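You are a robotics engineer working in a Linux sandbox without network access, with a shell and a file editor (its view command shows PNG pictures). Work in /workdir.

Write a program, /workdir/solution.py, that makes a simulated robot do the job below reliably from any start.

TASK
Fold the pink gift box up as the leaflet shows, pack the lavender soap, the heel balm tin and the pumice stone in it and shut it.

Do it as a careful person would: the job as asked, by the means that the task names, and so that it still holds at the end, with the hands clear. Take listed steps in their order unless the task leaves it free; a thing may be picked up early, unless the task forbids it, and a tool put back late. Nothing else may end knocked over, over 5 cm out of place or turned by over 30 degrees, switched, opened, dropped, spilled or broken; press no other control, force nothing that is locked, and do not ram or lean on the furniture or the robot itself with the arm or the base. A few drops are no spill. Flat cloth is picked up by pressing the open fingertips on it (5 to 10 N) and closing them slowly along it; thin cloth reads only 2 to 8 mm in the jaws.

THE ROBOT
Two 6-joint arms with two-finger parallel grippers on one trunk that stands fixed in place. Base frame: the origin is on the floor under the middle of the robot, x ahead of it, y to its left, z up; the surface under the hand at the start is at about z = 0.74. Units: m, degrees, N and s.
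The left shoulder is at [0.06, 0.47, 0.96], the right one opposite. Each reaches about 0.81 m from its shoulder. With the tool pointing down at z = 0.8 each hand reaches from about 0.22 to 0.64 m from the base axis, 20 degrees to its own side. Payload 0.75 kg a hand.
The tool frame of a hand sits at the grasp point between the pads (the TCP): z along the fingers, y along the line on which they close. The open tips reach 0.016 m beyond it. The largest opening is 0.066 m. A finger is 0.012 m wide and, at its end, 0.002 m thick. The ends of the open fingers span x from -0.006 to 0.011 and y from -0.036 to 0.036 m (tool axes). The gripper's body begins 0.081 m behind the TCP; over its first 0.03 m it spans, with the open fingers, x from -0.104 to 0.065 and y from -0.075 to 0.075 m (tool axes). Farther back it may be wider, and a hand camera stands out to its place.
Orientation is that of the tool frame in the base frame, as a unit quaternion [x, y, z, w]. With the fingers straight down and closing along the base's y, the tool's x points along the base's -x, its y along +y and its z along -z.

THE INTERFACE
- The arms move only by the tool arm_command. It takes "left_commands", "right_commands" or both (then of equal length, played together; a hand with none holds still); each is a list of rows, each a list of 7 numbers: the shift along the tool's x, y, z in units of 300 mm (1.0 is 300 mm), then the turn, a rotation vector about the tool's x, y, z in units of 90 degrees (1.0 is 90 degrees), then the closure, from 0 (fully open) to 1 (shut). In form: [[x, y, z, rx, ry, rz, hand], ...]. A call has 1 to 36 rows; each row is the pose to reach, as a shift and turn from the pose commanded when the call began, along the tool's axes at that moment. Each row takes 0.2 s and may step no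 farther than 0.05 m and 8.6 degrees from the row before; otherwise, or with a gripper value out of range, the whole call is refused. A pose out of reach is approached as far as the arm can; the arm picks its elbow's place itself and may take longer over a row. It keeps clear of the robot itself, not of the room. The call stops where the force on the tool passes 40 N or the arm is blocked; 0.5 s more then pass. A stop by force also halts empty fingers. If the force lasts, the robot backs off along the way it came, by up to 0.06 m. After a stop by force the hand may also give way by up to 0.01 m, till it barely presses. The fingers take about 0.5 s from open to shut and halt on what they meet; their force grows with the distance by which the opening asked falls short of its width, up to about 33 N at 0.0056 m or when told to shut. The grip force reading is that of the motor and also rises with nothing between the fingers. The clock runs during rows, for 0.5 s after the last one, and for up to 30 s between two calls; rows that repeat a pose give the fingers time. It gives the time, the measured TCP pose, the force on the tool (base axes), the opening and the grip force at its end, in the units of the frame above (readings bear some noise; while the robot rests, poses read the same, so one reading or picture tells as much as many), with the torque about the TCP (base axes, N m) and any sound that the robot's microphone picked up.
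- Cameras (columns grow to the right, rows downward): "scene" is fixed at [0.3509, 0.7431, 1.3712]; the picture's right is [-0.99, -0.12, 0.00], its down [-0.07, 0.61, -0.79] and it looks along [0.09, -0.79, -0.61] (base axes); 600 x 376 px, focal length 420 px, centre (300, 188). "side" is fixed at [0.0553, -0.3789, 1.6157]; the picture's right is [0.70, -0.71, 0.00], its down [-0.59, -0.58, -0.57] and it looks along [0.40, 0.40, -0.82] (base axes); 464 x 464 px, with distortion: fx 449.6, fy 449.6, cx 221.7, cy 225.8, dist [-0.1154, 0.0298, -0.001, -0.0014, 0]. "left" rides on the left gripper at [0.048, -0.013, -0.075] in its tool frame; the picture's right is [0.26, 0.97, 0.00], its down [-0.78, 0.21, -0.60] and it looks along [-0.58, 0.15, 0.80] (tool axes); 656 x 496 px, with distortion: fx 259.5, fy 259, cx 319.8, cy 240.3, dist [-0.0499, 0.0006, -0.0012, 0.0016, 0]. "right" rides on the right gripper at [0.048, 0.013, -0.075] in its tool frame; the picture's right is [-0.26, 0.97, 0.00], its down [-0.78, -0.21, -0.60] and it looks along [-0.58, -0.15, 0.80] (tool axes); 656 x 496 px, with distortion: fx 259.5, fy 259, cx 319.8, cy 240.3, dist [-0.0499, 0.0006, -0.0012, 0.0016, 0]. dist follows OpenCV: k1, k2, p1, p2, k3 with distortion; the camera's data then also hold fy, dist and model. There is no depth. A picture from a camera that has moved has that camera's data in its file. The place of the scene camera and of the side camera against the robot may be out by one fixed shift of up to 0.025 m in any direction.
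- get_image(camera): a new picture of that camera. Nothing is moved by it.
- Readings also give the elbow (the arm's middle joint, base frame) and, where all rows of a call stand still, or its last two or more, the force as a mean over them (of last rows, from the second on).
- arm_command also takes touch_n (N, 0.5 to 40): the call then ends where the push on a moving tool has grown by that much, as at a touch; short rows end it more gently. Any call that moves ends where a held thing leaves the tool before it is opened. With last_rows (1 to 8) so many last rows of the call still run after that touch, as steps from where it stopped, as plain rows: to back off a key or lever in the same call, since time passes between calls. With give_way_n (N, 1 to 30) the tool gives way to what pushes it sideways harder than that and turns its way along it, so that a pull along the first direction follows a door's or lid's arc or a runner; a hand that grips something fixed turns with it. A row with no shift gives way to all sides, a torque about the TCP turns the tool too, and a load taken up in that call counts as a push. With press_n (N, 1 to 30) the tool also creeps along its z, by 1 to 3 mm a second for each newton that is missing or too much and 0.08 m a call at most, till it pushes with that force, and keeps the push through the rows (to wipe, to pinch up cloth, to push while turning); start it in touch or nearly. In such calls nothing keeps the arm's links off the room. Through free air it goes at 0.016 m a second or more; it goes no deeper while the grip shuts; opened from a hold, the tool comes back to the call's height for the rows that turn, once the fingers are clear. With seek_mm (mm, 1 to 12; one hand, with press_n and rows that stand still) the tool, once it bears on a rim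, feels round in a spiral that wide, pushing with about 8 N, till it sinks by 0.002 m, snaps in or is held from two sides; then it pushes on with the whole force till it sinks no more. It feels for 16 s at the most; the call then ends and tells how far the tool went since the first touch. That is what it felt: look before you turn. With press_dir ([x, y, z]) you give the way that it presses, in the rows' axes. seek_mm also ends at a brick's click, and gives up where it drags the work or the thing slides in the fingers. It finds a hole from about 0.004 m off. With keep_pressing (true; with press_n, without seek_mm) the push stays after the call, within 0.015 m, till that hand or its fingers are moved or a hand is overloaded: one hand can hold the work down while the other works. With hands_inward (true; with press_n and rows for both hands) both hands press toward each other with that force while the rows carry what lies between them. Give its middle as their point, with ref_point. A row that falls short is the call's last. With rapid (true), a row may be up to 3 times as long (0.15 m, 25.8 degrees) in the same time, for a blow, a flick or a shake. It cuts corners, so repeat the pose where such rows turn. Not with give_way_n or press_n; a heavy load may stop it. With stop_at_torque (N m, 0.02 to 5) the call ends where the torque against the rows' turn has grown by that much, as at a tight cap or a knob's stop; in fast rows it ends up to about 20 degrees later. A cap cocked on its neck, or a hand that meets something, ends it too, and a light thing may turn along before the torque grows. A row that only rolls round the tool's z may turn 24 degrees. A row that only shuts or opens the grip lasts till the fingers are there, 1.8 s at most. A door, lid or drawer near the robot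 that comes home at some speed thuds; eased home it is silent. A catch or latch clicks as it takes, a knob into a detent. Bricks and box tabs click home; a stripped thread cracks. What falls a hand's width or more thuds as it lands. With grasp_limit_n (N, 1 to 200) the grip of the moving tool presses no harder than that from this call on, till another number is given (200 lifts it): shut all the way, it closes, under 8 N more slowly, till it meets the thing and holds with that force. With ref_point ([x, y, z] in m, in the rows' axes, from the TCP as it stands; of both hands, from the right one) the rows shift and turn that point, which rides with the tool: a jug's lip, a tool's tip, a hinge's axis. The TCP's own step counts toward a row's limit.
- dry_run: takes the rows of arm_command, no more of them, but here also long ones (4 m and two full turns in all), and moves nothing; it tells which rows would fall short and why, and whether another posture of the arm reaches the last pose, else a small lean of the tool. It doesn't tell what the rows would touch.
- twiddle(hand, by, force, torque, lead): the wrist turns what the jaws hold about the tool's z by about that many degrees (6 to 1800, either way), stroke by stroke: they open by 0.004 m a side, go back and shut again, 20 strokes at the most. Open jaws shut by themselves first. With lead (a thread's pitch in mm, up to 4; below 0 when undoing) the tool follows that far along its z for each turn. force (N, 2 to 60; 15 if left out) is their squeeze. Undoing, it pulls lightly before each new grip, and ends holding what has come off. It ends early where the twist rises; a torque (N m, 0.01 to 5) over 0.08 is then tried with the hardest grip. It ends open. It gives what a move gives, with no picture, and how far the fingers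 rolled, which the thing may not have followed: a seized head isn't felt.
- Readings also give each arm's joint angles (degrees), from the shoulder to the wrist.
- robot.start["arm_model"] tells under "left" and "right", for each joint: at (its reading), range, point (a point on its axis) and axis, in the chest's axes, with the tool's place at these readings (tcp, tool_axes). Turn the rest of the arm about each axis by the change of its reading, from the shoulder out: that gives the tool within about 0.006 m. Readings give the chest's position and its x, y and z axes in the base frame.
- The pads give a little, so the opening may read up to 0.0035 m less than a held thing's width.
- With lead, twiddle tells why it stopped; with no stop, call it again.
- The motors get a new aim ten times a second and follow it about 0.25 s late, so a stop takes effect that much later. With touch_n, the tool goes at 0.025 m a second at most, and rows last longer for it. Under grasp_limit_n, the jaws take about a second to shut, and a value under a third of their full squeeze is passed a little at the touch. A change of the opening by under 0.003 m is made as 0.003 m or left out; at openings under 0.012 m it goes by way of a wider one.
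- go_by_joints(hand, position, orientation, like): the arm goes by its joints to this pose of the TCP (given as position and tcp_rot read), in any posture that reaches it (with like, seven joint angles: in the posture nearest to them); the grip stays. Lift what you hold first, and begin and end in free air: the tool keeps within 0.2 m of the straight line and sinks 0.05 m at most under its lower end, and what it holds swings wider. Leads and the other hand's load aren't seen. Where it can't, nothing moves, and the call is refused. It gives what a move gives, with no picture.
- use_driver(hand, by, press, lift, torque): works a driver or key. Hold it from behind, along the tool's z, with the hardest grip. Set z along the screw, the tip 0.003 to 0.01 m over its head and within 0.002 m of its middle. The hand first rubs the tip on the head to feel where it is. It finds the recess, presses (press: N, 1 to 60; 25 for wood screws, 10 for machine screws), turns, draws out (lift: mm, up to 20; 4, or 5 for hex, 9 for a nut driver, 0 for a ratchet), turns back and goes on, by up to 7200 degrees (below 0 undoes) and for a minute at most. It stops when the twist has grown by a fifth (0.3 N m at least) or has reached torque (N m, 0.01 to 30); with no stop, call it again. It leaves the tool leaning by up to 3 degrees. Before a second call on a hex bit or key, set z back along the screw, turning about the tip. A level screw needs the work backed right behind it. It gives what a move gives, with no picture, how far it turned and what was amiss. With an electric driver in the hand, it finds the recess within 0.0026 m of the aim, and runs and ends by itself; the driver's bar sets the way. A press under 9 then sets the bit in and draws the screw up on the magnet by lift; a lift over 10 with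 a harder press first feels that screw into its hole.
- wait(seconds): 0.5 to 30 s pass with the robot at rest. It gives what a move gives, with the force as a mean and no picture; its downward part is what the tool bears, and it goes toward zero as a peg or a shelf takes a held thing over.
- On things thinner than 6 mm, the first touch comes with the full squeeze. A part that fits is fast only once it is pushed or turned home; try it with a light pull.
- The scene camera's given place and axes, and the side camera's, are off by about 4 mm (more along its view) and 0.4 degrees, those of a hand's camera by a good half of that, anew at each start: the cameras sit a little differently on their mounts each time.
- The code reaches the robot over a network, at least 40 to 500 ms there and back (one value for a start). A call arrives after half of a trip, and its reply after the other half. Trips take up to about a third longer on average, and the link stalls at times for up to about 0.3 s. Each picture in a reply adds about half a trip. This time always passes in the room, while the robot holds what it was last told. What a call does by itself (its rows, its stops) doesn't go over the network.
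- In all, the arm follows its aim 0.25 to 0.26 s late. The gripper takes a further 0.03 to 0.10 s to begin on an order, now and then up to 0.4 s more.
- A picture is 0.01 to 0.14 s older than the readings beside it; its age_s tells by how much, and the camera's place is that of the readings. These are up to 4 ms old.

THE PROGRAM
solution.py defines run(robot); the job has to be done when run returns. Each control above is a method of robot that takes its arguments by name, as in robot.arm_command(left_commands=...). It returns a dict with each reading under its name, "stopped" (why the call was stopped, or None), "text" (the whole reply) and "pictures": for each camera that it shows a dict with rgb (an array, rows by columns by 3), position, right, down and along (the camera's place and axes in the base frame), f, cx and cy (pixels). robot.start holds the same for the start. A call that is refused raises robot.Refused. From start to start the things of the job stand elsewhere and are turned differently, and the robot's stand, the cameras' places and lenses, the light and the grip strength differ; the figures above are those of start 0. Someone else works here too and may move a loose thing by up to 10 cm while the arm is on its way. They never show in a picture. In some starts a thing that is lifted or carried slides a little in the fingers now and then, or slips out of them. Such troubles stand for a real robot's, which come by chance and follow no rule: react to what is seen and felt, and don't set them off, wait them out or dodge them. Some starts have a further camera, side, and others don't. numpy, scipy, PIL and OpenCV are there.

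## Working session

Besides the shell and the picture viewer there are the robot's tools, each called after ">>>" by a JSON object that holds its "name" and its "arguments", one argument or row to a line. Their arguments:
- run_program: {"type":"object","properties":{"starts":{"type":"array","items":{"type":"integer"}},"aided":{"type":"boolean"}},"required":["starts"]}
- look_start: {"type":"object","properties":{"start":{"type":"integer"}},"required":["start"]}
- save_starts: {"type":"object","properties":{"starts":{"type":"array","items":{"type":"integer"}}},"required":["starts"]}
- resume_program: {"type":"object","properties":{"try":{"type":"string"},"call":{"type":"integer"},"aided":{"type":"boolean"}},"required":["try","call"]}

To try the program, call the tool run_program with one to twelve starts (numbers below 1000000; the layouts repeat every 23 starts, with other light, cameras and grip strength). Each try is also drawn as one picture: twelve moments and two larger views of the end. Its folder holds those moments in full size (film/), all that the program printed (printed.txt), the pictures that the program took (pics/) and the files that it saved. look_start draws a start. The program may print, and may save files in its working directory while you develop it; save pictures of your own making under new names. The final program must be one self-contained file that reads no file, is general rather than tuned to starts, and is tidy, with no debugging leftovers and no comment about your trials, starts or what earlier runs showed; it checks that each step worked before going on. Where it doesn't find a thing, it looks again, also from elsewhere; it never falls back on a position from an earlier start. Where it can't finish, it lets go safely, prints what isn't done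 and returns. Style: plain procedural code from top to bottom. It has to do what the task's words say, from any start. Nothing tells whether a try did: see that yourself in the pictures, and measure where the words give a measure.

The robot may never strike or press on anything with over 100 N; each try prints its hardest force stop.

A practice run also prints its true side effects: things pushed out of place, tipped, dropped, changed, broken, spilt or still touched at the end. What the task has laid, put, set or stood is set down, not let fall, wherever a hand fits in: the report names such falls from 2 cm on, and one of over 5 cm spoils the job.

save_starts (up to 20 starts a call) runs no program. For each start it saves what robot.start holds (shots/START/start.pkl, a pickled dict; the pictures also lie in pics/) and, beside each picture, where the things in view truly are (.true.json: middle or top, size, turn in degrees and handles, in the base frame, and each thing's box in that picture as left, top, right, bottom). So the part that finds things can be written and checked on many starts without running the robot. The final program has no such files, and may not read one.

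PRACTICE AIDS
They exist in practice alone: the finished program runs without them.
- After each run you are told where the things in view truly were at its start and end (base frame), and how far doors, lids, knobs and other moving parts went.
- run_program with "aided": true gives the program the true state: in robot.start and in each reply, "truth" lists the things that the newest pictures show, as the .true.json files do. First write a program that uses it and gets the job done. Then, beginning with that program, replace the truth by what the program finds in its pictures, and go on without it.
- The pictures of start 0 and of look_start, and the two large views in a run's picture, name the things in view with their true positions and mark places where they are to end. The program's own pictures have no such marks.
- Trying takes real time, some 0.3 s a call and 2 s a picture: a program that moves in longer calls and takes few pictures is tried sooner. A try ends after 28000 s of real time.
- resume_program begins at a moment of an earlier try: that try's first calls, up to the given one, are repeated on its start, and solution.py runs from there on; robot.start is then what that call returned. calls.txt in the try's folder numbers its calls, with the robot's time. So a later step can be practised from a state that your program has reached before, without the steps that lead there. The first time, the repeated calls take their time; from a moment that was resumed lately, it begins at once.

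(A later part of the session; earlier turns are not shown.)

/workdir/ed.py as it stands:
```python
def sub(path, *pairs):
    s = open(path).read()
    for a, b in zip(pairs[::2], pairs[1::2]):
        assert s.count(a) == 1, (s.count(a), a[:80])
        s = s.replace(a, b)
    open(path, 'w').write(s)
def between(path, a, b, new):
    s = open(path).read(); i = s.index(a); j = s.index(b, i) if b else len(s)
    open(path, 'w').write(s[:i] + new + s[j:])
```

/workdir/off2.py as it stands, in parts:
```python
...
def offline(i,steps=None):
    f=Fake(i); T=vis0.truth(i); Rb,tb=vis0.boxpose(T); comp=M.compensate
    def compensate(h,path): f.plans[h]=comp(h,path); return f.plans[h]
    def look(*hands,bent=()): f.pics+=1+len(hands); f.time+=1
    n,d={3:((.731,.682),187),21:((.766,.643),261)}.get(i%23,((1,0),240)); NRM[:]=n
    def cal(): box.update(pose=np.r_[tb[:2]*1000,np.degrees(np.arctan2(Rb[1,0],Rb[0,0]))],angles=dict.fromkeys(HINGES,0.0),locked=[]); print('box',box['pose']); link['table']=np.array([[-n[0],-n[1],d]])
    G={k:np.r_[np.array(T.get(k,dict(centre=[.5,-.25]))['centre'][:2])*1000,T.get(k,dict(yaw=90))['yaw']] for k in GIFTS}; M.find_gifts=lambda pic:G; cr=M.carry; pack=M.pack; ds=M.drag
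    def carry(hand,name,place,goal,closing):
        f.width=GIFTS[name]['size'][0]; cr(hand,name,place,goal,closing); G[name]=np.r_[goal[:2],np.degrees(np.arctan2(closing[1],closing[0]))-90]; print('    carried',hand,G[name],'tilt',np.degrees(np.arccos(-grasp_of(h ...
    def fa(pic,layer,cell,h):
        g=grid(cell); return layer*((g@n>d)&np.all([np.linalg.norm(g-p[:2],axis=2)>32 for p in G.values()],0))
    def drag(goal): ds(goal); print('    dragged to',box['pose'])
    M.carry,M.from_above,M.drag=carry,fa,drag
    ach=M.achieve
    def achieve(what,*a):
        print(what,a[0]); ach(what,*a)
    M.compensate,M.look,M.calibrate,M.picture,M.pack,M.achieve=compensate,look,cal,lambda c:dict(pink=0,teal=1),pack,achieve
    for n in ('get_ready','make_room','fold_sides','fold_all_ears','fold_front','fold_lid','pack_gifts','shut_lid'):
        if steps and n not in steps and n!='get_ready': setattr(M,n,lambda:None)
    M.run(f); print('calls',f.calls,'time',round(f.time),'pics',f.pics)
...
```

```bash
cd /workdir && head -c 29000 p3_ops.py
```

```text
# ---------------------------------------------------------------- holding and moving the box

def angle(name):
    return box['angles'][name]


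def other(hand):
    return 'right' if hand == 'left' else 'left'


def pin(hand, x, y, R, force=12, z=3):
    """Presses the card down with shut fingertips."""
    spot, tip = np.array([x, y, z]), low_corner(R)
    swing(**{hand: at(spot + 115 * Z, R, tip, grip=OPEN)})
    look_before_touching(hand)
    go(hand, at(spot + 70 * Z, R, tip, grip=0, rows=4), at(spot + 10 * Z, R, tip, step=15))
    settle(hand, 3, 1)
    go(hand, at(spot, R, tip, step=4), waypoint(push=-force * Z, rows=2))


def pinch(hand, point, R, gap=36, check=False):
    """Takes an upright wall between the fingertips."""
    swing(**{hand: at(point + 75 * Z, R, grip=gap)})
    if check:
        look_before_touching(hand)
    go(hand, at(point + 32 * Z, R), at(point, R, step=10))
    settle(hand, 2.5, 1)
    grasp(hand, 'card')


def unpinch(hand):
    go(hand, waypoint(grip=30, push=ZERO, rows=4), waypoint(by=30 * Z, step=10), waypoint(by=45 * Z))


def side_grip(tilt):
    """Tool over a side wall, leaning along it toward the front."""
    return frame(sin(tilt) * Y - cos(tilt) * Z, -X)


def poses_toward(goal):
    count = int(max(2, np.linalg.norm(goal[:2] - box['pose'][:2]) / 12, abs(goal[2] - box['pose'][2]) / 2.5))
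    return np.linspace(box['pose'], goal, count + 1)[1:]


def drag_spot(hand, poses):
    """A spot of the blank that stays on the table and within this hand's reach through all poses, or None."""
    rows, best_row = (slice(60, 201, 10), 160) if hand == 'left' else (slice(-160, -79, 10), -100)
    spots = np.dstack(np.mgrid[-70:71:10, rows]).reshape(-1, 2)
    places = np.array([on_table(spots, pose) for pose in poses])
    fit = (from_edge(places) > 20) & (places[..., 0] > 290) & (np.linalg.norm(places - shoulder(hand)[:2], axis=2) < 635)
    cost = np.hypot(places[0, :, 0] - 390, 2 * (spots[:, 1] - best_row)) + np.where(fit.all(0), 0, np.inf)
    return np.r_[spots[cost.argmin()], 3] if fit.all(0).any() else None


def drag(goal):
    """Slides the blank under two fingertips, one near each end, as far toward goal as they can go along."""
    poses, yaw = [box['pose'], *poses_toward(goal)], box['pose'][2]
    while any(drag_spot(hand, poses) is None for hand in HANDS):
        poses.pop()
        if len(poses) < 2:
            raise Trouble('the blank is out of reach')
    spots = {hand: drag_spot(hand, poses) for hand in HANDS}
    leans = {'left': lean(14, 120 - yaw, 180 - yaw), 'right': lean(22, -120 - yaw, 180 - yaw)}

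    def on_spot(hand, height, **more):
        return at(spots[hand] + height * Z, leans[hand], low_corner(leans[hand]), **more)

    swing(**{hand: on_spot(hand, 115, grip=OPEN) for hand in HANDS})
    look_before_touching(*HANDS)
    move({hand: [on_spot(hand, 70, grip=0, rows=4), on_spot(hand, 10, step=15), on_spot(hand, 0, step=4),
                 waypoint(push=-7 * Z, rows=2)] for hand in HANDS})

    def pull(by):
        return waypoint(by=by, push=-7 * Z + 4.5 * by / (np.linalg.norm(by) + 1), step=40)

    def shortfall(hand):
        p, R = tool(hand)
        return (places[hand][-1] - p - R @ low_corner(leans[hand])) * [1, 1, 0]

    places = {hand: [np.r_[on_table(spots[hand][:2], pose), 0] for pose in poses] for hand in HANDS}
    box['pose'] = poses[-1]
    move({hand: [pull(by) for by in np.diff(places[hand], axis=0)] for hand in HANDS})
    for _ in range(2):
        if max(np.linalg.norm(shortfall(hand)) for hand in HANDS) > 4:
            move({hand: [waypoint(by=shortfall(hand), rows=2)] for hand in HANDS})
    move({hand: [waypoint(by=(tool(hand)[0] - aimed(hand)[0]) * [1, 1, 0], push=-7 * Z, rows=2)] for hand in HANDS})
    lift(*HANDS)


def slide(goal):
    """Slides the box by its near side."""
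    point, R = np.array([-91.5, -10, 32]), side_grip(25)
    pinch('right', point, R, check=True)
    way = []
    for box['pose'] in poses_toward(goal):
        way.append(at(point + Z, R))
    go('right', *way)
    settle('right')
    unpinch('right')


def supported(place, spot):
    """A place for the box, shifted until this spot of it rests on the table."""
    shifted = [np.array(place) + shift * heading(55) for shift in range(0, 81, 2)]
    return next((pose for pose in shifted if from_edge(on_table(spot, pose)) > 20), shifted[-1])


def bring(goal):
    """Puts the box where both hands can work on it."""
    for slack in (1, 1.2, 1.4, 1.5, 1.6, 1.8, 2):
        if (np.abs(box['pose'] - goal) < np.array([9, 13, 4]) * slack).all():
            return
        (slide if angle('near side') > 65 else drag)(goal)
        survey()
    raise Trouble('the box does not stay where it is put')


# ---------------------------------------------------------------- folding

def rest_angle(bent_to):
    """The angle to which a crease springs back."""
    return np.interp(bent_to, [11, 80, 170], [0, 40, 101])


def tip_blank(top=52):
    """Starts the far side's crease: pins that side and lifts the blank's near edge with one fingertip."""
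    hand, u, length, thrust = 'right', -X, 231, 8
    hinge, R = np.array([91.5, -30, 1.5]), astride(-X, 8, 18, 1)
    tip, down = low_corner(R, OPEN / 2), -sin(13) * u - cos(13) * Z
    pin('left', 103, 40, lean(17, 90, 90), 14)
    look(hand)
    outside = hinge + (length + 4) * u
    swing(right=at(outside + 100 * Z, R, tip, grip=OPEN))
    go(hand, at(outside + 40 * Z, R, tip), at(outside + 6 * Z, R, tip, step=10))
    settle(hand)
    go(hand, at(outside - 2 * Z, R, tip, push=-Z, step=3))
    # Unload the joints' friction upward, then push against the edge by the shoulder's swivel alone.
    relax(hand)
    J = forward(hand, arms[hand]['aim'])[2]
    arms[hand]['lag'] = 0.5 * softness(hand, arms[hand]['aim'])[1] * np.tanh(np.linalg.solve(J, np.r_[Z, ZERO]) * 2000)
    swivel = J[:3, 0] / np.linalg.norm(J[:3, 0])
    go(hand, waypoint(), waypoint(push=4 * swivel * np.sign(swivel[0]), rows=3))
    arms[hand]['aim'] = joints(hand) + arms[hand]['offset']
    start = fingertip(hand, tip)

    def arc(a, force):
        e, n = raised(u, a)
        point = start + ((start - hinge) @ u) * (e - u) + np.interp(a, [12, 40], [0, 12]) * down
        return at(point, R, tip, push=-force * e + min(1, a / 10) * n, step=16)

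    go(hand, arc(0, thrust), waypoint(), *[arc(a, np.interp(a, [20, 45], [thrust, 3])) for a in (1, 2.5, *np.linspace(5, top, 14))],
       waypoint(rows=8), *[arc(a, 0) for a in np.linspace(top, 15, 9)])
    lift('left')
    go(hand, *[arc(a, 0) for a in (11, 7, 3)], at(outside + 10 * u + 10 * Z, R, tip, push=ZERO, step=8), waypoint(by=90 * Z))
    box['angles']['far side'] = rest_angle(top)


def rock(name, holder, spot, point, R, top, goal, give=None):
    """Starts a crease: one hand pins the flap, the other takes a side wall and tips the box over the crease.
    give holds the angles by which creases between the flap and the floor bend along."""
    hand, rest = other(holder), rest_angle(top)

    def tipped(a, give=None):
        Rp, tp = panel_poses({name: a, **{k: v * min(1, a / 14) for k, v in (give or {}).items()}})[name]
        return at(Rp.T @ (point - tp), Rp.T @ R, step=20)

    pin(holder, *spot, 14)
    look(hand)
    pinch(hand, point, R)
    go(hand, *[tipped(a, give) for a in np.linspace(0, top, 11)[1:]], waypoint(rows=8),
       *[tipped(a) for a in np.linspace(top - 5, rest, 5)])
    box['angles'][name] = rest
    lift(holder, by=110)
    box['pose'] = goal
    go(hand, *[tipped(a) for a in np.linspace(0.7 * rest, 0, 5)])
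    unpinch(hand)


def overfold(name, hand, spot, along, length, tilt, sideways, sense, top):
    """Gets a fingertip under a started flap and bends it over to top, from where it springs back."""
    _, hinge, u, _ = PANELS[name]
    hinge, R = hinge + along * np.abs(np.cross(Z, u)), astride(u, tilt, sideways, sense)
    down, first = -sin(tilt + 5) * u - cos(tilt + 5) * Z, max(12, angle(name) - 5)

    def arc(a, inward=0.0, press=0.0, step=8):
        e, n = raised(u, a)
        grip = np.interp(a, [60, 110], [OPEN, 22])
        reach = (length - 11) * e if a > 85 - tilt else length * e + min(12, 0.75 * length * sin(a)) * down
        return at(hinge + reach - 1.5 * n, R, low_corner(R, sense * grip / 2), grip=grip,
                  push=press * n - inward * e, step=step)

    def reached():
        d = fingertip(hand, low_corner(R, sense * opening(hand) / 2)) - hinge
        return (np.degrees(np.arctan2(d[2], d @ u) + 1.5 / np.hypot(d[2], d @ u)) + 90) % 360 - 90

    pin(other(hand), *spot)
    look(hand)
    beside = dict(arc(first), by=box_frame()[0] @ (10 * u))
    swing(**{hand: dict(beside, p=beside['p'] + beside['by'] + 95 * Z)})
    go(hand, dict(beside, by=beside['by'] + 20 * Z, step=25), beside)
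    settle(hand)
    middle = max(first, 70)
    go(hand, *[arc(a, np.interp(a, [35, 70], [5, 0]), np.interp(a, [first, first + 20], [0, 3]), 5)
               for a in np.linspace(first, middle, 8)],
       *[arc(a, press=3) for a in np.linspace(middle + 10, top, 8)])
    extra = 0
    for _ in range(3):
        if top - reached() > 5:
            extra += min(top - 2 - reached(), 8)
            go(hand, arc(top + extra, press=3))
    call('wait', seconds=6)
    if reached() > top - 14:
        link['done'].add(name)
    box['angles'][name] = rest_angle(reached())
    box['angles'].update({ear: min(0, 2 * (141 - reached())) for ear in HINGES if PANELS[ear][0] == name})
    go(hand, *[arc(a, step=10) for a in np.linspace(top - 10, 75, 6)],
       at(hinge + 0.35 * length * u + 90 * Z, R, low_corner(R, sense * OPEN / 2), grip=OPEN))
    lift(other(hand), by=110)


def fold_ear(hand, name, top=148):
    """Pinches an ear of an upright side and turns it inward about its crease."""
    sx, sy = np.sign(PANELS[name][1][:2])

    def grip_at(a, z=33, **more):
        d = np.array([-sx * sin(a), sy * cos(a), 0])
        return at(np.array([sx * 91.5, sy * 73.3, z]) + 36 * d, frame(-Z, np.cross(-Z, sx * d)), **more)

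    first = angle(name)
    swing(**{hand: grip_at(first, 110, grip=48)})
    go(hand, grip_at(first, 62), grip_at(first, step=10))
    settle(hand, 2.5, 1)
    grasp(hand, name)
    for a0, a1 in ((first, 80), (80, top)):
        go(hand, *[grip_at(a) for a in np.linspace(a0, a1, 15)[1:]])
        box['angles'][name] = rest_angle(a1)
    call('wait', seconds=4)
    if opening(hand) < 0.8:
        raise Trouble(f'the {name} slipped')
    go(hand, *[grip_at(a) for a in np.linspace(top, 86, 11)[1:]], waypoint(grip=30, rows=4),
       grip_at(86, 62, step=10), grip_at(86, 110))
    box['angles'][name] = 86
    link['done'].add(name)


def fold_ears(hand, end, spot):
    pin(other(hand), *spot, 8)
    look(hand)
    for side in ('far', 'near'):
        if f'{side} {end} ear' not in link['done']:
            fold_ear(hand, f'{side} {end} ear')
    lift(other(hand))


def on_inner_wall(wall, roll, r):
    """A point of the inner wall's outer face, r from its crease, and that wall's direction and normal."""
    e, n = raised(-Y, wall + roll)
    top = np.array([0, -76.5, 1.5]) + 48.2 * raised(-Y, wall)[0] + 6.7 * raised(-Y, wall + min(0.85 * roll, 90))[0]
    return top + r * e - 1.5 * n, e, n


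def raise_front():
    """Gets a fingertip under the started front wall and pushes it up against the ears."""
    hand, R = 'right', astride(-Y, 24, 6, -1)
    tip = low_corner(R, -OPEN / 2)

    def under(wall, roll, inward, press, depth):
        point, e, n = on_inner_wall(wall, roll, 46)
        return at(point + depth * R[:, 2], R, tip, push=press * n - inward * e, step=6)

    def behind(wall, roll, press, grip):
        point, _, n = on_inner_wall(wall, roll, 33)
        return at(point, R, low_corner(R, -grip / 2), grip=grip, push=press * n, step=8)

    pin('left', 0, 25, lean(32, 95, -95))
    look(hand, bent=['front wall', 'wall top'])
    first = np.clip(angle('front wall') - 8, 5, 25)
    beside = on_inner_wall(first, 0, 46)[0] + 9 * R[:, 2] - 14 * Y
    swing(right=at(beside + 90 * Z, R, tip, grip=OPEN))
    go(hand, at(beside + 20 * Z, R, tip), at(beside, R, tip, step=8))
    settle(hand)
    go(hand, under(first, 0, 2, 0, 9), under(first + 8, 10, 3, 1, 11), under(35, 15, 2, 2, 13), under(45, 15, 0, 2.5, 14),
       behind(60, 15, 2.5, 66), behind(75, 15, 2.5, 60), behind(88, 15, 3, 45), behind(90, 25, 4, 35), behind(90, 45, 4, 30))
    call('wait', seconds=2)
    go(hand, behind(90, 25, 2, 35), behind(80, 15, 0, 45), behind(60, 10, 0, 66), behind(45, 5, 0, 66),
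       at(np.array([0, -175, 75]), R, tip), waypoint(by=55 * Z))
    box['angles'].update({'front wall': 50, 'wall top': 18, 'inner wall': 2})
    lift('left')


def lock_front():
    """Rolls the inner wall over the ears between both fingers and squeezes its tabs into their slots."""
    hand = 'right'

    def behind(wall, roll, press, grip=0, tilt=30, **more):
        point, _, n = on_inner_wall(wall, roll, 33)
        return at(point, astride(-Y, tilt, 6, -1), np.array([5.5, grip / 2 + 2, 16]), grip=grip, push=press * n, **more)

    def outer_finger(y, z, tilt, gap, press=0, **more):
        return at(np.array([0, y, z]), astride(-Y, tilt, 6, -1), np.array([5.5, -gap / 2, 16]),
                  push=-press * Z, **{'grip': gap, **more})

    def between(roll, z, press, r):
        dy, dz = on_inner_wall(90, roll, r)[0][1:] - [-78, z]
        return outer_finger(-78, z, np.degrees(np.arctan2(dz, dy)), np.hypot(dy, dz), press, step=4, rows=2)

    pin('left', 0, 58, lean(36, 95, -95))
    look(hand)
    if 'rolled' not in link['done']:
        swing(right=outer_finger(-175, 130, 30, 0))
        go(hand, waypoint(by=-65 * Z), *[behind(wall, roll, press, step=8) for wall, roll, press in
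                                         ((40, 5, 0), (60, 10, 1.5), (75, 15, 2), (88, 25, 3))])
        go(hand, behind(90, 50, 3, 0, 22, step=5), behind(90, 68, 3, 0, 10, step=5),
           behind(90, 68, 3, 58, 10, rows=6), behind(90, 70, 3, 58, 28, step=5))
    else:
        swing(right=outer_finger(-130, 110, 35, OPEN))
        go(hand, outer_finger(-130, 28, 35, OPEN, step=12), outer_finger(-100, 32, 35, 64, step=6),
           outer_finger(-78, 38, 32, 58, step=6))
    link['done'].add('rolled')
    box['angles'].update({'front wall': 52, 'wall top': 45, 'inner wall': 55})
    # Pressed close to its crease the wall top bends first; farther out, the inner wall follows.
    go(hand, between(75, 40, 3, 33), between(80, 42, 4, 22), between(88, 42, 7, 11))
    go(hand, between(112, 38, 12, 11), waypoint(rows=6))
    go(hand, between(110, 32, 5, 22), between(115, 23, 4, 35))
    go(hand, between(135, 19, 3, 35), between(148, 17, 2, 38))
    clicks = link['clicks']
    go(hand, outer_finger(-79, 7, 0, opening(hand) + 6, rows=3), outer_finger(-78, 7, -2, 18, grip=0, rows=4))
    for tilt, press in ((-2, 10), (-7, 16), (-10, 20), (0, 20), (-10, 20)):
        if opening(hand) > 11:
            go(hand, outer_finger(-78, 12, 6, 12, grip=0, rows=3))
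        if link['clicks'] < clicks + 2:
            go(hand, outer_finger(-78, 8, tilt, 9, press, grip=0, rows=4))
    go(hand, outer_finger(-78, 10, 0, 9, grip=0, rows=3), outer_finger(-88, 10, 0, 30, rows=4), waypoint(by=65 * Z, step=15))
    if link['clicks'] > clicks:
        box['angles'].update(dict.fromkeys(['front wall', 'wall top', 'inner wall'], 90))
        go(hand, outer_finger(-72, 62, 5, 0, rows=5))
        settle(hand, 1.5)
        go(hand, outer_finger(-72, 52, 5, 0, step=4), waypoint(push=-20 * Z, rows=6), waypoint(rows=4), waypoint(push=ZERO))
    lift(*HANDS)


# ---------------------------------------------------------------- packing


def look_down(hand, x, y):
    """A picture from over this place, with the other hand out of the way."""
    swing(**{hand: dict(lookout(hand), p=np.array([x, y, TABLE + 230])), other(hand): lookout(other(hand))})
    return picture(hand)


def views_of_table():
    yield picture('right')
    yield picture('left')
    for viewpoint in (('right', 300, -330), ('right', 470, -160), ('left', 460, 130), ('left', 330, 520),
                      ('right', 520, -330), ('right', 360, -50)):
        yield look_down(*viewpoint)
    yield picture('scene')


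def locate(name):
    """Looks for a gift from one place after another."""
    for pic in views_of_table():
        place = find_gifts(pic).get(name)
        if place is not None:
            return place
    raise Trouble(f'the {name} is not in sight')


def nearer_hand(place):
    return min(HANDS, key=lambda hand: np.linalg.norm(shoulder(hand)[:2] - place[:2]))


def reach_down(hand, point, R):
    """The tool's pose with the fingertips at point, leaning from R toward the shoulder as far as need be."""
    toward = np.degrees(np.arctan2(*(shoulder(hand) - point)[1::-1]))
    for tilt in range(0, 43, 2):
        leaning = turn(heading(toward + 90), tilt) @ R
        p = point + 20 * abs(leaning[2, 1]) * Z - leaning @ TIP
        if all(posture(hand, p + z * Z - 15 * heading(toward), leaning) is not None for z in (0, 90)):
            return p, leaning
    raise Trouble(f'the {hand} hand cannot reach {np.round(point)}')


def grasp_of(hand, name, place):
    """The tool's pose for taking a gift across its width."""
    x, y, long_side = place
    closing = heading(90 if name == 'heel balm tin' else (long_side + 125) % 180 - 35)
    return reach_down(hand, np.array([x, y, TABLE + 8]), frame(-Z, closing))


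def hover_over(hand, name, place):
    """Brings a hand over a gift, and follows the gift if it has been moved. Gives its place."""
    for _ in range(3):
        p, R = grasp_of(hand, name, place)
        swing(**{hand: waypoint(p + 90 * Z, R, grip=OPEN)})
        go(hand, waypoint(by=-40 * Z))
        settle(hand, 2.5, 1)
        expected, place = place, find_gifts(picture(hand)).get(name)
        if place is None:
            break
        if np.linalg.norm(place[:2] - expected[:2]) < 12:
            return place
    raise Trouble(f'the {name} is not where it was seen')


def carry(hand, name, place, goal, closing):
    """Takes a gift from its place and sets it down at goal, with its width along closing."""
    width = GIFTS[name]['size'][0]
    park(other(hand))
    p, R = grasp_of(hand, name, hover_over(hand, name, place))
    pitch = np.clip(np.degrees(np.arctan2(R[2, 0], -R[2, 2])), -27, 27)
    p_goal, R_goal = reach_down(hand, goal + ((p + R @ TIP)[2] - TABLE) * Z, frame(-Z, closing) @ turn(Y, -pitch))
    go(hand, waypoint(p + 30 * Z, R, step=12))
    settle(hand)
    go(hand, waypoint(p, step=8))
    settle(hand, 2.5, 1)
    try:
        grasp(hand, name, width - 1, 5)
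        go(hand, waypoint(by=25 * Z, step=10), waypoint(by=45 * Z, step=15))
        swing(**{hand: waypoint(p_goal + 72 * Z, R_goal)})
        look_before_touching(other(hand))
        go(hand, waypoint(p_goal + 52 * Z))
        settle(hand)
        go(hand, waypoint(p_goal + 10 * Z, step=8), waypoint(p_goal - Z, push=-Z, step=4))
    except Trouble:
        if abs(opening(hand) - width) < 6:
            lift(hand, by=max((p - aimed(hand)[0])[2] + 75, 0))
            swing(**{hand: waypoint(p + 70 * Z, R)})
            go(hand, waypoint(p, step=8))
        go(hand, waypoint(grip=OPEN, rows=4))
        raise
    go(hand, waypoint(p_goal, grip=width + 7, push=ZERO, rows=4), waypoint(by=50 * Z, step=10), waypoint(by=40 * Z, grip=OPEN))


def in_the_way(places):
    """Whether gifts at these places (x, y) lie where the box is folded."""
    return (places[..., 0] < 630) & (places[..., 1] > -200) & (places[..., 1] < 490)


def set_aside(name):
    place = locate(name)
    hand = nearer_hand(place)
    middle = np.array([300, 550] if hand == 'left' else [560, -230])
    bare = [from_above(pic, pic['teal'], 4, TABLE) for pic in (look_down(hand, *middle - [x, 0]) for x in (-20, 50))]
    room = 4 * cv2.distanceTransform(np.uint8(np.max(bare, axis=0) > 0.5), cv2.DIST_L2, 5)
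    spots = grid(4)[(room > 55) & ~in_the_way(grid(4) - [20, 20 * np.sign(middle[1])]) & (grid(4)[..., 0] > 280)]
    if not len(spots):
        raise Trouble(f'there is no room for the {name}')
    spot = spots[np.linalg.norm(spots - shoulder(hand)[:2], axis=1).argmin()]
    carry(hand, name, place, np.r_[spot, TABLE], np.cross(Z, np.r_[spot - shoulder(hand)[:2], 0]))


def packing_place():
    return supported((380, -40, 0), GIFTS['heel balm tin']['spot'])


def pack(name):
    place, spot = locate(name), on_table(GIFTS[name]['spot'], box['pose'])
    if np.linalg.norm(place[:2] - spot) > 15:
        hand = nearer_hand(place)
        carry(hand, name, place, np.r_[spot, TABLE + 3], heading(box['pose'][2] + 90))
        pic = picture(hand)
        if from_above(pic, pic['pink'], 2, TABLE + 22)[np.linalg.norm(grid(2) - spot, axis=2) < 13].mean() > 0.4:
            raise Trouble(f'the {name} does not lie at its spot')
    link['done'].add(name)


# ---------------------------------------------------------------- shutting

def on_lid(wall, lid, r):
    """A point of the lid's outer face, r from its crease, and the lid's direction and normal."""
    e, n = raised(Y, wall + lid)
    return np.array([0, 76.5, 1.5]) + 48 * raised(Y, wall)[0] + r * e - 1.5 * n, e, n


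def behind_lid(wall, lid, press, r=112, tilt=40, step=8):
    """Waypoint at which the left fingertips push on the lid."""
    point, e, n = on_lid(wall, lid, r)
    return at(point, lean(tilt, 90, 90), np.array([10, 0, 16]), grip=0, push=press * (n + 0.3 * e), step=step)


def lid_swing():
    """0 with the lid flat on the table, 180 with it shut."""
    return angle('back wall') + angle('lid')


def raise_lid():
    """The left hand gets behind the lid and swings it up; while it lies low, the right one holds the box."""
    low = lid_swing() < 75
    if low:
        bring(packing_place())
        pinch('right', np.array([-91.5, -10, 42]), side_grip(50), check=True)
        go('right', waypoint(push=-8 * Z, rows=2))
        look('left', bent=['back wall', 'lid'])
    ajar, start = np.clip(angle('lid'), 0, 50), lid_swing()
    sweep = [behind_lid(min(90, total - max(a, ajar)), max(a, ajar), press, r, tilt, 12)
             for total, a, press, r, tilt in ((20, 0, 1, 108, 60), (37, 2, 1.5, 108, 60), (54, 4, 1.5, 108, 60),
                                              (68, 6, 1.5, 109, 56), (83, 8, 2, 110, 52), (98, 10, 2, 111, 48),
                                              (110, 20, 2.5, 112, 44), (122, 32, 2.5, 112, 40))
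             if total > min(start - 15, 121)]
    behind = dict(sweep[0], p=sweep[0]['p'] + box_frame()[0] @ (68 * Y - 25 * Z * (start < 35)), push=ZERO)
    swing(left=dict(behind, p=behind['p'] + 80 * Z))
    go('left', dict(behind, step=20), waypoint(by=box_frame()[0] @ (-60 * Y), step=10), *sweep)
    if low:
        back = -aimed('right')[1][:, 2]
        go('right', waypoint(grip=24, push=ZERO, rows=4), waypoint(by=50 * back, step=12), waypoint(by=60 * back))
    box['angles'].update({'back wall': 70, 'lid': 55})


def shut():
    """The left hand lowers the lid while the right one tucks the flap in."""
    R = lean(52, -90, 90)

    def on_flap(y, z, press=0, step=6):
        return at(np.array([0, y, z]), R, np.array([10, 0, 16]), grip=0, push=press * Y, step=step, rows=2)

    raise_lid()
    swing(right=on_flap(-190, 150))
    go('left', behind_lid(90, 45, 2.5), behind_lid(90, 62, 2.5))
    go('right', on_flap(-89, 112, step=15))
    settle('right')
    go('right', on_flap(-74, 96), on_flap(-66, 90, 2), on_flap(-62, 87, 2))
    move({'left': [behind_lid(90, 72, 1.5, step=5)], 'right': [on_flap(-66, 63, 3)]})
    box['angles'].update({'back wall': 86, 'lid': 80, 'flap': 90})
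    # Once the flap stands on the wall, the left fingertips keep the box from sliding away from the right ones.
    for depth in range(-63, -30, 4):
        lid = np.interp(depth, [-63, -55, -30], [73.5, 75.5, 76.5])
        move({'left': [behind_lid(90, lid, 3, step=3)], 'right': [on_flap(depth, 63, 3, 2)]})
        if lid > 75 and (tool('left')[0] - aimed('left')[0])[2] < 1:
            break
    go('right', on_flap(-70, 66), on_flap(-85, 80), on_flap(-100, 90))
    go('left', behind_lid(90, 81, 3, step=4))
    if (tool('left')[0] - aimed('left')[0])[2] > 8:
        raise Trouble('the flap does not go in')
    box['angles'].update({'back wall': 88, 'lid': 90})
    go('right', on_flap(-140, 120, step=20))
    go('left', behind_lid(90, 85, 5), behind_lid(90, 90, 6), waypoint(push=-10 * Z, rows=4))
    call('wait', seconds=10)
    link['done'].add('lid')
    lift('left')


# ---------------------------------------------------------------- the job

def achieve(what, place, hinges, done, action, *arguments):
    """Does one step at its place on the table, looks at the result and tries again if need be."""
    for _ in range(5):
        try:
            if place is not None:
                bring(np.array(place, float))
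            action(*arguments)
        except Trouble as trouble:
            print(f'{what}: {trouble}')
            back_off()
        survey(hinges)
        if done():
            return
    raise Stuck(what)


def start_crease(name, place, holder, spot, point, tilt, top, goal, give=None):
    achieve(f'starting the crease of the {name}', place, [name], lambda: angle(name) > 7,
            rock, name, holder, spot, np.array(point), side_grip(tilt), top, np.array(goal, float), give)


def stand_up(name, place, hand, spot, approach, top):
    achieve(f'folding the {name}', place, [name], lambda: name in link['done'] and angle(name) > rest_angle(top) - 22,
            overfold, name, hand, spot, *approach, top)


def get_ready():
    for hand in HANDS:
        jump(hand, lookout(hand))
    for _ in range(3):
        try:
            return calibrate()
        except Trouble as trouble:
            print(f'Looking again: {trouble}')
    raise Stuck('finding the flat box')


def make_room():
    for name in GIFTS:
        if in_the_way(locate(name)[:2]):
            achieve(f'setting the {name} aside', None, [], lambda: not in_the_way(locate(name)[:2]), set_aside, name)


def fold_sides():
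    achieve('starting the crease of the far side', (405, 40, 0), ['far side'], lambda: angle('far side') > 7, tip_blank)
    stand_up('far side', (405, 40, 0), 'left', (-35, -15, lean(22, -113, 99), 10), (22, 48, 8, 28, -1), 150)
    start_crease('near side', (402, 36, 0), 'left', (-102, 58, lean(18, 76, 40)), (91.5, -40, 28), 25, 46, (404, 10, 0))
    stand_up('near side', (406, 10, 0), 'right', (40, 14, lean(22, 85, -130), 10), (-20, 48, 8, 24, 1), 150)


def fold_all_ears():
    for hand, end, place, spot in (('left', 'back', (402, 10, 0), (55, -105, lean(22, -100, 100))),
                                   ('right', 'front', (382, 0, 0), (0, 135, lean(22, 100, -100)))):
        ears = {f'far {end} ear', f'near {end} ear'}
        achieve(f'folding the {end} ears in', place, sorted(ears), lambda: ears <= link['done'], fold_ears, hand, end, spot)


def fold_front():
    first, place = supported((384, 4, 0), (0, -88)), supported((388, 26, 0), (0, -80))
    hinges = ['front wall', 'wall top', 'inner wall']
    start_crease('front wall', first, 'right', (0, -88, lean(26, -65, 166)), (-91.5, 18, 30), -35, 46, place)
    achieve('raising the front wall', place, hinges, lambda: angle('front wall') > 35, raise_front)
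    achieve('locking the inner wall', place, hinges, lambda: link['clicks'] and angle('front wall') > 80, lock_front)
    box['locked'] = hinges + ['near side', 'far side', 'near front ear', 'far front ear']
    box['angles'].update(dict.fromkeys(box['locked'], 90))


def fold_lid():
    give = {'lid': 3, 'back wall': 1}
    start_crease('far wing', (405, -58, 0), 'left', (98, 200, lean(15, 90, -90)), (-91.5, 40, 28), 30, 42, (407, -58, 0), give)
    start_crease('near wing', (405, -58, 0), 'left', (-98, 200, lean(15, 110, -90)), (91.5, 20, 28), 22, 42, (390, -68, 0), give)
    start_crease('flap', (390, -68, 0), 'left', (0, 278, lean(15, 90, -90)), (-91.5, -25, 30), 50, 38, (405, -68, 0),
                 {'lid': 8, 'back wall': 5})
    spot = (18, 152, lean(33, -118, 180), 12)
    stand_up('near wing', (405, -68, 0), 'left', spot, (35, 40, 12, -6, -1), 160)
    stand_up('far wing', (405, -68, 0), 'left', spot, (32, 40, 10, 22, -1), 160)
    stand_up('flap', (405, -68, 0), 'left', (-3, 187, lean(35, -119, 198), 14), (35, 40.3, 24, -3, 1), 119)
    start_crease('back wall', (405, -68, 0), 'left', (0, 90, lean(22, 90, -90)), (-91.5, -30, 30), 50, 55, packing_place())


def pack_gifts():
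    for name in GIFTS:
        achieve(f'packing the {name}', packing_place(), [], lambda: name in link['done'], pack, name)


def shut_lid():
    achieve('shutting the lid', None, ['back wall', 'lid'], lambda: 'lid' in link['done'] and lid_swing() > 173, shut)


def run(robot):
    connect(robot)
    steps = [(get_ready, 'finding the box'), (make_room, 'making room'), (fold_sides, 'folding the sides'),
             (fold_all_ears, 'fo
```

```bash
cd /workdir && tail -c +29001 p3_ops.py; echo ------; cat hook.py
```

```text
lding the ears'), (fold_front, 'folding the front wall'), (fold_lid, 'folding the lid'),
             (pack_gifts, 'packing the gifts'), (shut_lid, 'shutting the box')]
    for k, (step, _) in enumerate(steps):
        try:
            step()
        except (Trouble, Stuck) as reason:
            back_off()
            print(f'Stopped at: {reason}. Not done: ' + ', '.join(name for _, name in steps[k:]))
            return
    print('The box is folded, packed and shut.')
------


# ================================================================ development hook
import pickle, time, sys, traceback
np.set_printoptions(linewidth=200, suppress=True, precision=1)
_D = dict(T={}, n=0, step=0, pics=0, looks=[], t0=time.time())
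_f = open('log.txt', 'w')
def _log(*a): print(*a, file=_f, flush=True)
def _tn(n): return {'flap': 'lid flap'}.get(n, n.replace('near', 'left').replace('far', 'right').replace('wing', 'lid wing'))
def _sn(n): return ''.join(w[0] for w in n.split()) if ' ' in n else n
def _tpose():
    T = _D['T']
    if 'pink gift box' not in T: return None
    b = T['pink gift box']; return np.array([b['centre'][0] * 1000, b['centre'][1] * 1000, b['yaw']])
def _tang(*names): return ' '.join(f"{_sn(n)}={_D['T'][_tn(n)]['now']:.0f}" for n in names if _tn(n) in _D['T'])
def _caller(): return '/'.join([f.name for f in traceback.extract_stack() if not f.name.startswith(('_', '<')) and f.name not in ('go', 'move', 'call', 'run', 'achieve', 'start_crease', 'stand_up', 'look', 'look_before_touching')][-2:])
_call0, _look0, _achieve0, _picture0, _refine0, _solve0, _gifts0, _move0 = call, look, achieve, picture, refine, solve_calibration, find_gifts, move
def _call(name, **k):
    _D['n'] += 1; rep = _call0(name, **k)
    for t in rep.get('truth', []) or []: _D['T'][t['name'].replace('pink gift box ', '')] = t
    if rep.get('stopped'): _log('   STOP', _D['n'], _caller(), rep['stopped'][:110])
    for l in rep['text'].split('\n'):
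        if 'heard' in l or 'short' in l: _log('   TXT', _D['n'], _caller(), l[:150])
    if name == 'wait' and _D.get('hinges'): _log('   held', _tang(*_D['hinges']))
    return rep
def _move(ways, **k):
    _move0(ways, **k); c = _caller()
    for h in ways:
        e = tool(h)[0] - aimed(h)[0]; F = np.array(link['readings'][h + '_ft_force'])
        _D.setdefault('hist', []).append((h, arms[h]['aim'] - arms[h]['offset'], arms[h]['command'], joints(h), F, arms[h]['push'], arms[h]['lag']))
        if any(v in c for v in VERBOSE): _log('     .', _D['n'], c, h[0], 'tip', fingertip(h), 'err', e, 'F', F, f"w={opening(h):.1f}/{link['readings'][h + '_finger_force']:.0f}", _tang(*_D.get('hinges', [])), _tpose())
def _picture(camera):
    pic = _picture0(camera); _D['pics'] += 1; _D.setdefault('recent', []).append((_D['pics'], camera, pic['R'], pic['t'])); return pic
def _refine(*a, **k):
    r = _refine0(*a, **k); _D['fit'] = r[1:]; return r
def _look(*hands, bent=()):
    _D['recent'] = []; before = present_shape(); ok = False
    try: _look0(*hands, bent=bent); ok = True
    finally:
        tp, T = _tpose(), _D['T']; truth = {n: T[_tn(n)]['now'] for n in HINGES if _tn(n) in T}
        _D['looks'].append(dict(pics=_D['recent'], before=before, bent=list(bent), after=present_shape(), pose=tp, angles=truth, where=_caller(), ok=ok))
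        e = 0 * box['pose'] if tp is None else box['pose'] - tp
        odd = ' '.join(f'{_sn(n)}={angle(n):.0f}' + (f'({truth[n]:.0f})' if n in truth else '') for n in HINGES if n in bent or abs(angle(n) - truth.get(n, angle(n))) > 6)
        if len(hands) == 2 or not ok or np.abs(e).max() > 2.2 or _D['fit'][1] < 0.85:
            _log(f"  {len(_D['looks']) - 1} {_caller().split('/')[-1]}{'' if ok else ' FAILED'}", box['pose'], 'err', e, f"{_D['fit'][0]}/{_D['fit'][1]:.2f}", odd)
def _solve(views, mounts):
    w = _solve0(views, mounts)
    _D['cal'] = f"calib {np.array(w)} err {None if _tpose() is None else box['pose'] - _tpose()} " + ' '.join(f"{np.degrees(arms[h]['offset'])}{arms[h]['mount'][:3]}" for h in HANDS); return w
def _gifts(pic):
    g = _gifts0(pic); T = _D['T']
    _log('   gifts', _D['pics'], pic['camera'], *[f"{n[:4]} {p - np.r_[np.array(T[n]['centre'][:2]) * 1000, p[2] - (p[2] - T[n]['yaw'] + 90) % 180 + 90] if n in T else p}" for n, p in g.items()]); return g
def _dump():
    pickle.dump(dict(looks=_D['looks'], hist=_D.get('hist'), views=_D.get('views'), arms=arms), open('looks.pkl', 'wb'))
class _End(BaseException): pass
def _achieve(what, place, hinges, *a):
    _D['step'] += 1
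    if RESUME and _D['step'] < RESUME[1]: return
    if RESUME and _D['step'] == RESUME[1]:
        s = pickle.load(open(f'/workdir/runs/{RESUME[0]}/s{RESUME[1]}.pkl', 'rb')); arms.update(s['arms']); box.update(s['box']); link.update(s['link']); _D.update(n=s['n'], T=s['T'])
    if _D['step'] > LAST: raise _End
    if 'cal' in _D: _log(_D.pop('cal'))
    pickle.dump(dict(arms=arms, box=box, link={k: v for k, v in link.items() if k != 'robot'}, n=_D['n'], T=_D['T']), open(f"s{_D['step']}.pkl", 'wb')); _dump()
    _log(f"S{_D['step']} call {_D['n']} t={link['readings']['time_s']:.0f} real={time.time() - _D['t0']:.0f} {what}"); _D['hinges'] = hinges + (['near side', 'far side', 'near front ear', 'far front ear'] if 'lock' in what else ['flap', 'near wing', 'far wing'] if 'shut' in what else [])
    if ONCE: a = (lambda done=a[0]: done() or (_ for _ in ()).throw(_End), *a[1:])
    _achieve0(what, place, hinges, *a)
call, look, achieve, picture, refine, solve_calibration, find_gifts, move = _call, _look, _achieve, _picture, _refine, _solve, _gifts, _move
_print0, _run0 = print, run
def print(*a, **k):
    _print0(*a, **k)
    if 'file' not in k: _print0('!!', *a, file=_f, flush=True)
def run(robot):
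    global get_ready
    if RESUME: get_ready = lambda: box.update(angles={}, locked=[])
    for t in robot.start.get('truth', []) or []: _D['T'][t['name'].replace('pink gift box ', '')] = t
    _log('clock', time.strftime('%H:%M:%S'))
    try: _run0(robot)
    except _End: pass
    except Exception: _log(traceback.format_exc())
    _dump(); _log(f"END t={link['readings']['time_s']:.0f} real={time.time() - _D['t0']:.0f}", _tang(*HINGES), *[f"{n[:4]} {in_box(np.array(_D['T'][n]['centre']) * 1000)}" for n in GIFTS if n in _D['T'] and 'pose' in box])
```

```bash
cd /workdir && python3 - <<'E'
from ed import *
sub('off2.py', """    for n in ('get_ready','make_room','fold_sides','fold_all_ears','fold_front','fold_lid','pack_gifts','shut_lid'):
        if steps and n not in steps and n!='get_ready': setattr(M,n,lambda:None)""", """    for nm in ('get_ready','make_room','fold_sides','fold_all_ears','fold_front','fold_lid','pack_gifts','shut_lid'):
        if steps and nm not in steps and nm!='get_ready': setattr(M,nm,lambda:None)""")
E
./mk 99 None "['']"; nproc; (python3 off2.py 6 > o6.txt 2>&1 & python3 off2.py 21 > o21.txt 2>&1 & python3 off2.py 3 > o3.txt 2>&1 & wait); cut -c1-200 o6.txt
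```

```text
2
box [462.   -7.    0.7]
starting the crease of the far side (405, 40, 0)
    dragged to [405.  40.   0.]
  tight ['run:1468', 'fold_sides:1416', 'tip_blank:981'] {'r.platf': 14}
folding the far side (405, 40, 0)
starting the crease of the near side (402, 36, 0)
folding the near side (406, 10, 0)
  tight ['run:1468', 'fold_sides:1419', 'overfold:1027'] {'r.platf': 20}
  tight ['run:1468', 'fold_sides:1419', 'overfold:1030'] {'hands': 18}
folding the back ears in (402, 10, 0)
folding the front ears in (382, 0, 0)
starting the crease of the front wall [384.   4.   0.]
raising the front wall [388.  26.   0.]
  tight ['run:1468', 'fold_front:1433', 'raise_front:1107'] {'r.items': 6}
locking the inner wall [388.  26.   0.]
starting the crease of the far wing (405, -58, 0)
starting the crease of the near wing (405, -58, 0)
starting the crease of the flap (390, -68, 0)
folding the near wing (405, -68, 0)
folding the far wing (405, -68, 0)
folding the flap (405, -68, 0)
starting the crease of the back wall (405, -68, 0)
  tight ['fold_lid:1449', 'rock:1000', 'lift:433'] {'l.card': 2}
packing the heel balm tin [380. -40.   0.]
    carried right [334. -58.   0.] tilt 0.0 [  0.   0. -57.]
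packing the pumice stone [380. -40.   0.]
    carried right [422. -59.   0.] tilt 0.0 [  0.   0. -57.]
packing the lavender soap [380. -40.   0.]
    carried right [380.  -5.   0.] tilt 4.0 [ -0.5   0.  -57. ]
shutting the lid None
  tight ['run:1468', 'shut_lid:1458', 'shut:1350'] {'r.items': 5}
  tight ['run:1468', 'shut_lid:1458', 'shut:1355'] {'r.items': 5}
  tight ['run:1468', 'shut_lid:1458', 'shut:1355'] {'r.items': 5}
  tight ['run:1468', 'shut_lid:1458', 'shut:1355'] {'r.items': 5}
  tight ['run:1468', 'shut_lid:1458', 'shut:1358'] {'r.items': 6}
The box is folded, packed and shut.
calls 259 time 869 pics 150
```

```bash
cd /workdir && sed -e "s/'run:[0-9]*', //" o21.txt | cut -c1-170; echo; sed -e "s/'run:[0-9]*', //" o3.txt | cut -c1-170
```

```text
box [350. 180.  48.]
setting the heel balm tin aside None
  tight ['<genexpr>:1271', 'look_down:1174', 'swing:404'] {'l.leaflet': -5}
  tight ['carry:1237', 'hover_over:1222', 'swing:404'] {'l.leaflet': -86}
  tight ['set_aside:1277', 'carry:1237', 'hover_over:1223'] {'l.leaflet': -20}
  tight ['make_room:1412', 'set_aside:1277', 'carry:1240'] {'l.leaflet': -25}
  tight ['make_room:1412', 'set_aside:1277', 'carry:1242'] {'l.leaflet': -33}
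  tight ['set_aside:1277', 'carry:1245', 'grasp:369'] {'l.leaflet': -33}
  tight ['make_room:1412', 'set_aside:1277', 'carry:1246'] {'l.leaflet': -31}
  tight ['set_aside:1277', 'carry:1247', 'swing:404'] {'l.leaflet': -77}
  tight ['make_room:1412', 'set_aside:1277', 'carry:1251'] {'l.leaflet': 13}
  tight ['make_room:1412', 'set_aside:1277', 'carry:1259'] {'l.leaflet': 13}
    carried left [284.  512.   10.6] tilt 0.0 [  0.   0. -57.]
  tight ['survey:679', 'park:426', 'swing:404'] {'l.leaflet': 17}
setting the pumice stone aside None
    carried right [ 600.  -224.    24.5] tilt 8.0 [  4.4   2.  -56.8]
starting the crease of the far side (405, 40, 0)
  tight ['fold_sides:1416', 'bring:940', 'drag:897'] {'l.j5': 12}
  tight ['fold_sides:1416', 'bring:940', 'drag:909'] {'l.j5': 13}
    dragged to [376.1 113.7  25.3]
    dragged to [405.  40.   0.]
  tight ['fold_sides:1416', 'tip_blank:981'] {'r.platf': 14}
folding the far side (405, 40, 0)
starting the crease of the near side (402, 36, 0)
folding the near side (406, 10, 0)
  tight ['fold_sides:1419', 'overfold:1027'] {'r.platf': 20}
  tight ['fold_sides:1419', 'overfold:1030'] {'hands': 18}
folding the back ears in (402, 10, 0)
folding the front ears in (382, 0, 0)
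starting the crease of the front wall [409.2  40.    0. ]
raising the front wall [399.5  42.4   0. ]
locking the inner wall [399.5  42.4   0. ]
starting the crease of the far wing (405, -58, 0)
starting the crease of the near wing (405, -58, 0)
starting the crease of the flap (390, -68, 0)
folding the near wing (405, -68, 0)
folding the far wing (405, -68, 0)
folding the flap (405, -68, 0)
starting the crease of the back wall (405, -68, 0)
  tight ['fold_lid:1449', 'rock:1000', 'lift:433'] {'l.card': 2}
  tight ['fold_lid:1449', 'rock:1002'] {'hands': 10}
packing the heel balm tin [417.9  14.1   0. ]
  tight ['pack_gifts:1454', 'pack:1288', 'carry:1242'] {'l.leaflet': 13}
  tight ['pack:1288', 'carry:1245', 'grasp:369'] {'l.leaflet': 13}
  tight ['pack_gifts:1454', 'pack:1288', 'carry:1246'] {'l.leaflet': 15}
  tight ['pack:1288', 'carry:1247', 'swing:404'] {'l.leaflet': -10}
    carried left [371.9  -3.9   0. ] tilt 0.0 [  0.  -0. -57.]
packing the pumice stone [417.9  14.1   0. ]
    carried right [459.9  -4.9   0. ] tilt 4.0 [  3.8   9.  -56.2]
packing the lavender soap [417.9  14.1   0. ]
  tight ['pack_gifts:1454', 'pack:1288', 'carry:1242'] {'l.leaflet': 15}
  tight ['pack:1288', 'carry:1245', 'grasp:369'] {'l.leaflet': 15}
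  tight ['pack_gifts:1454', 'pack:1288', 'carry:1246'] {'l.leaflet': 17}
    carried left [417.9  49.1   0. ] tilt 38.0 [-17.6  -9.7 -53.3]
shutting the lid None
  tight ['shut:1344', 'raise_lid:1329', 'swing:404'] {'l.leaflet': 14}
  tight ['shut_lid:1458', 'shut:1344', 'raise_lid:1330'] {'l.leaflet': -6}
  tight ['shut_lid:1458', 'shut:1350'] {'r.items': 5}
  tight ['shut_lid:1458', 'shut:1355'] {'r.items': 5}
  tight ['shut_lid:1458', 'shut:1355'] {'r.items': 5}
  tight ['shut_lid:1458', 'shut:1355'] {'r.items': 5}
  tight ['shut_lid:1458', 'shut:1358'] {'r.items': 6}
The box is folded, packed and shut.
calls 299 time 976 pics 171

box [343. 138.  72.]
setting the heel balm tin aside None
    carried right [ 536.  -220.    27.7] tilt 30.0 [ -8.6  -4.5 -56.2]
setting the pumice stone aside None
    carried right [ 596.  -284.    19.1] tilt 6.0 [ -1.4  -0.5 -57. ]
setting the lavender soap aside None
  tight ['<genexpr>:1271', 'look_down:1174', 'swing:404'] {'l.leaflet': -16}
  tight ['<genexpr>:1271', 'look_down:1174', 'swing:404'] {'l.leaflet': 19}
  tight ['carry:1237', 'hover_over:1222', 'swing:404'] {'l.leaflet': -59}
  tight ['set_aside:1277', 'carry:1247', 'swing:404'] {'l.leaflet': -79}
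  tight ['make_room:1412', 'set_aside:1277', 'carry:1249'] {'l.leaflet': -54}
  tight ['make_room:1412', 'set_aside:1277', 'carry:1251'] {'l.leaflet': -68}
  tight ['make_room:1412', 'set_aside:1277', 'carry:1259'] {'l.leaflet': -68}
    carried left [284.  512.   10.6] tilt 28.0 [-24.8  -4.7 -51.1]
  tight ['survey:679', 'park:426', 'swing:404'] {'l.leaflet': -39}
starting the crease of the far side (405, 40, 0)
  tight ['fold_sides:1416', 'bring:940', 'drag:897'] {'l.j5': 15}
  tight ['fold_sides:1416', 'bring:940', 'drag:909'] {'l.j5': 15}
    dragged to [405.  40.   0.]
  tight ['fold_sides:1416', 'tip_blank:981'] {'r.platf': 14}
folding the far side (405, 40, 0)
starting the crease of the near side (402, 36, 0)
folding the near side (406, 10, 0)
  tight ['fold_sides:1419', 'overfold:1027'] {'r.platf': 20}
  tight ['fold_sides:1419', 'overfold:1030'] {'hands': 18}
folding the back ears in (402, 10, 0)
folding the front ears in (382, 0, 0)
starting the crease of the front wall [384.   4.   0.]
raising the front wall [388.  26.   0.]
  tight ['fold_front:1433', 'raise_front:1107'] {'r.items': 6}
locking the inner wall [388.  26.   0.]
starting the crease of the far wing (405, -58, 0)
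starting the crease of the near wing (405, -58, 0)
starting the crease of the flap (390, -68, 0)
folding the near wing (405, -68, 0)
folding the far wing (405, -68, 0)
folding the flap (405, -68, 0)
starting the crease of the back wall (405, -68, 0)
  tight ['fold_lid:1449', 'rock:1000', 'lift:433'] {'l.card': 2}
packing the heel balm tin [382.3 -36.7   0. ]
    carried right [336.3 -54.7   0. ] tilt 0.0 [  0.   0. -57.]
packing the pumice stone [382.3 -36.7   0. ]
    carried right [424.3 -55.7   0. ] tilt 0.0 [  0.   0. -57.]
packing the lavender soap [382.3 -36.7   0. ]
  tight ['carry:1237', 'hover_over:1222', 'swing:404'] {'l.leaflet': 8}
  tight ['pack:1288', 'carry:1237', 'hover_over:1223'] {'l.leaflet': -2}
  tight ['pack_gifts:1454', 'pack:1288', 'carry:1240'] {'l.leaflet': -7}
  tight ['pack_gifts:1454', 'pack:1288', 'carry:1242'] {'l.leaflet': -15}
  tight ['pack:1288', 'carry:1245', 'grasp:369'] {'l.leaflet': -15}
  tight ['pack_gifts:1454', 'pack:1288', 'carry:1246'] {'l.leaflet': -13}
  tight ['pack:1288', 'carry:1247', 'swing:404'] {'l.leaflet': -21}
    carried left [382.3  -1.7   0. ] tilt 0.0 [  0.  -0. -57.]
shutting the lid None
  tight ['shut_lid:1458', 'shut:1350'] {'r.items': 5}
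  tight ['shut_lid:1458', 'shut:1355'] {'r.items': 5}
  tight ['shut_lid:1458', 'shut:1355'] {'r.items': 5}
  tight ['shut_lid:1458', 'shut:1355'] {'r.items': 5}
  tight ['shut_lid:1458', 'shut:1358'] {'r.items': 6}
The box is folded, packed and shut.
calls 301 time 973 pics 165
```

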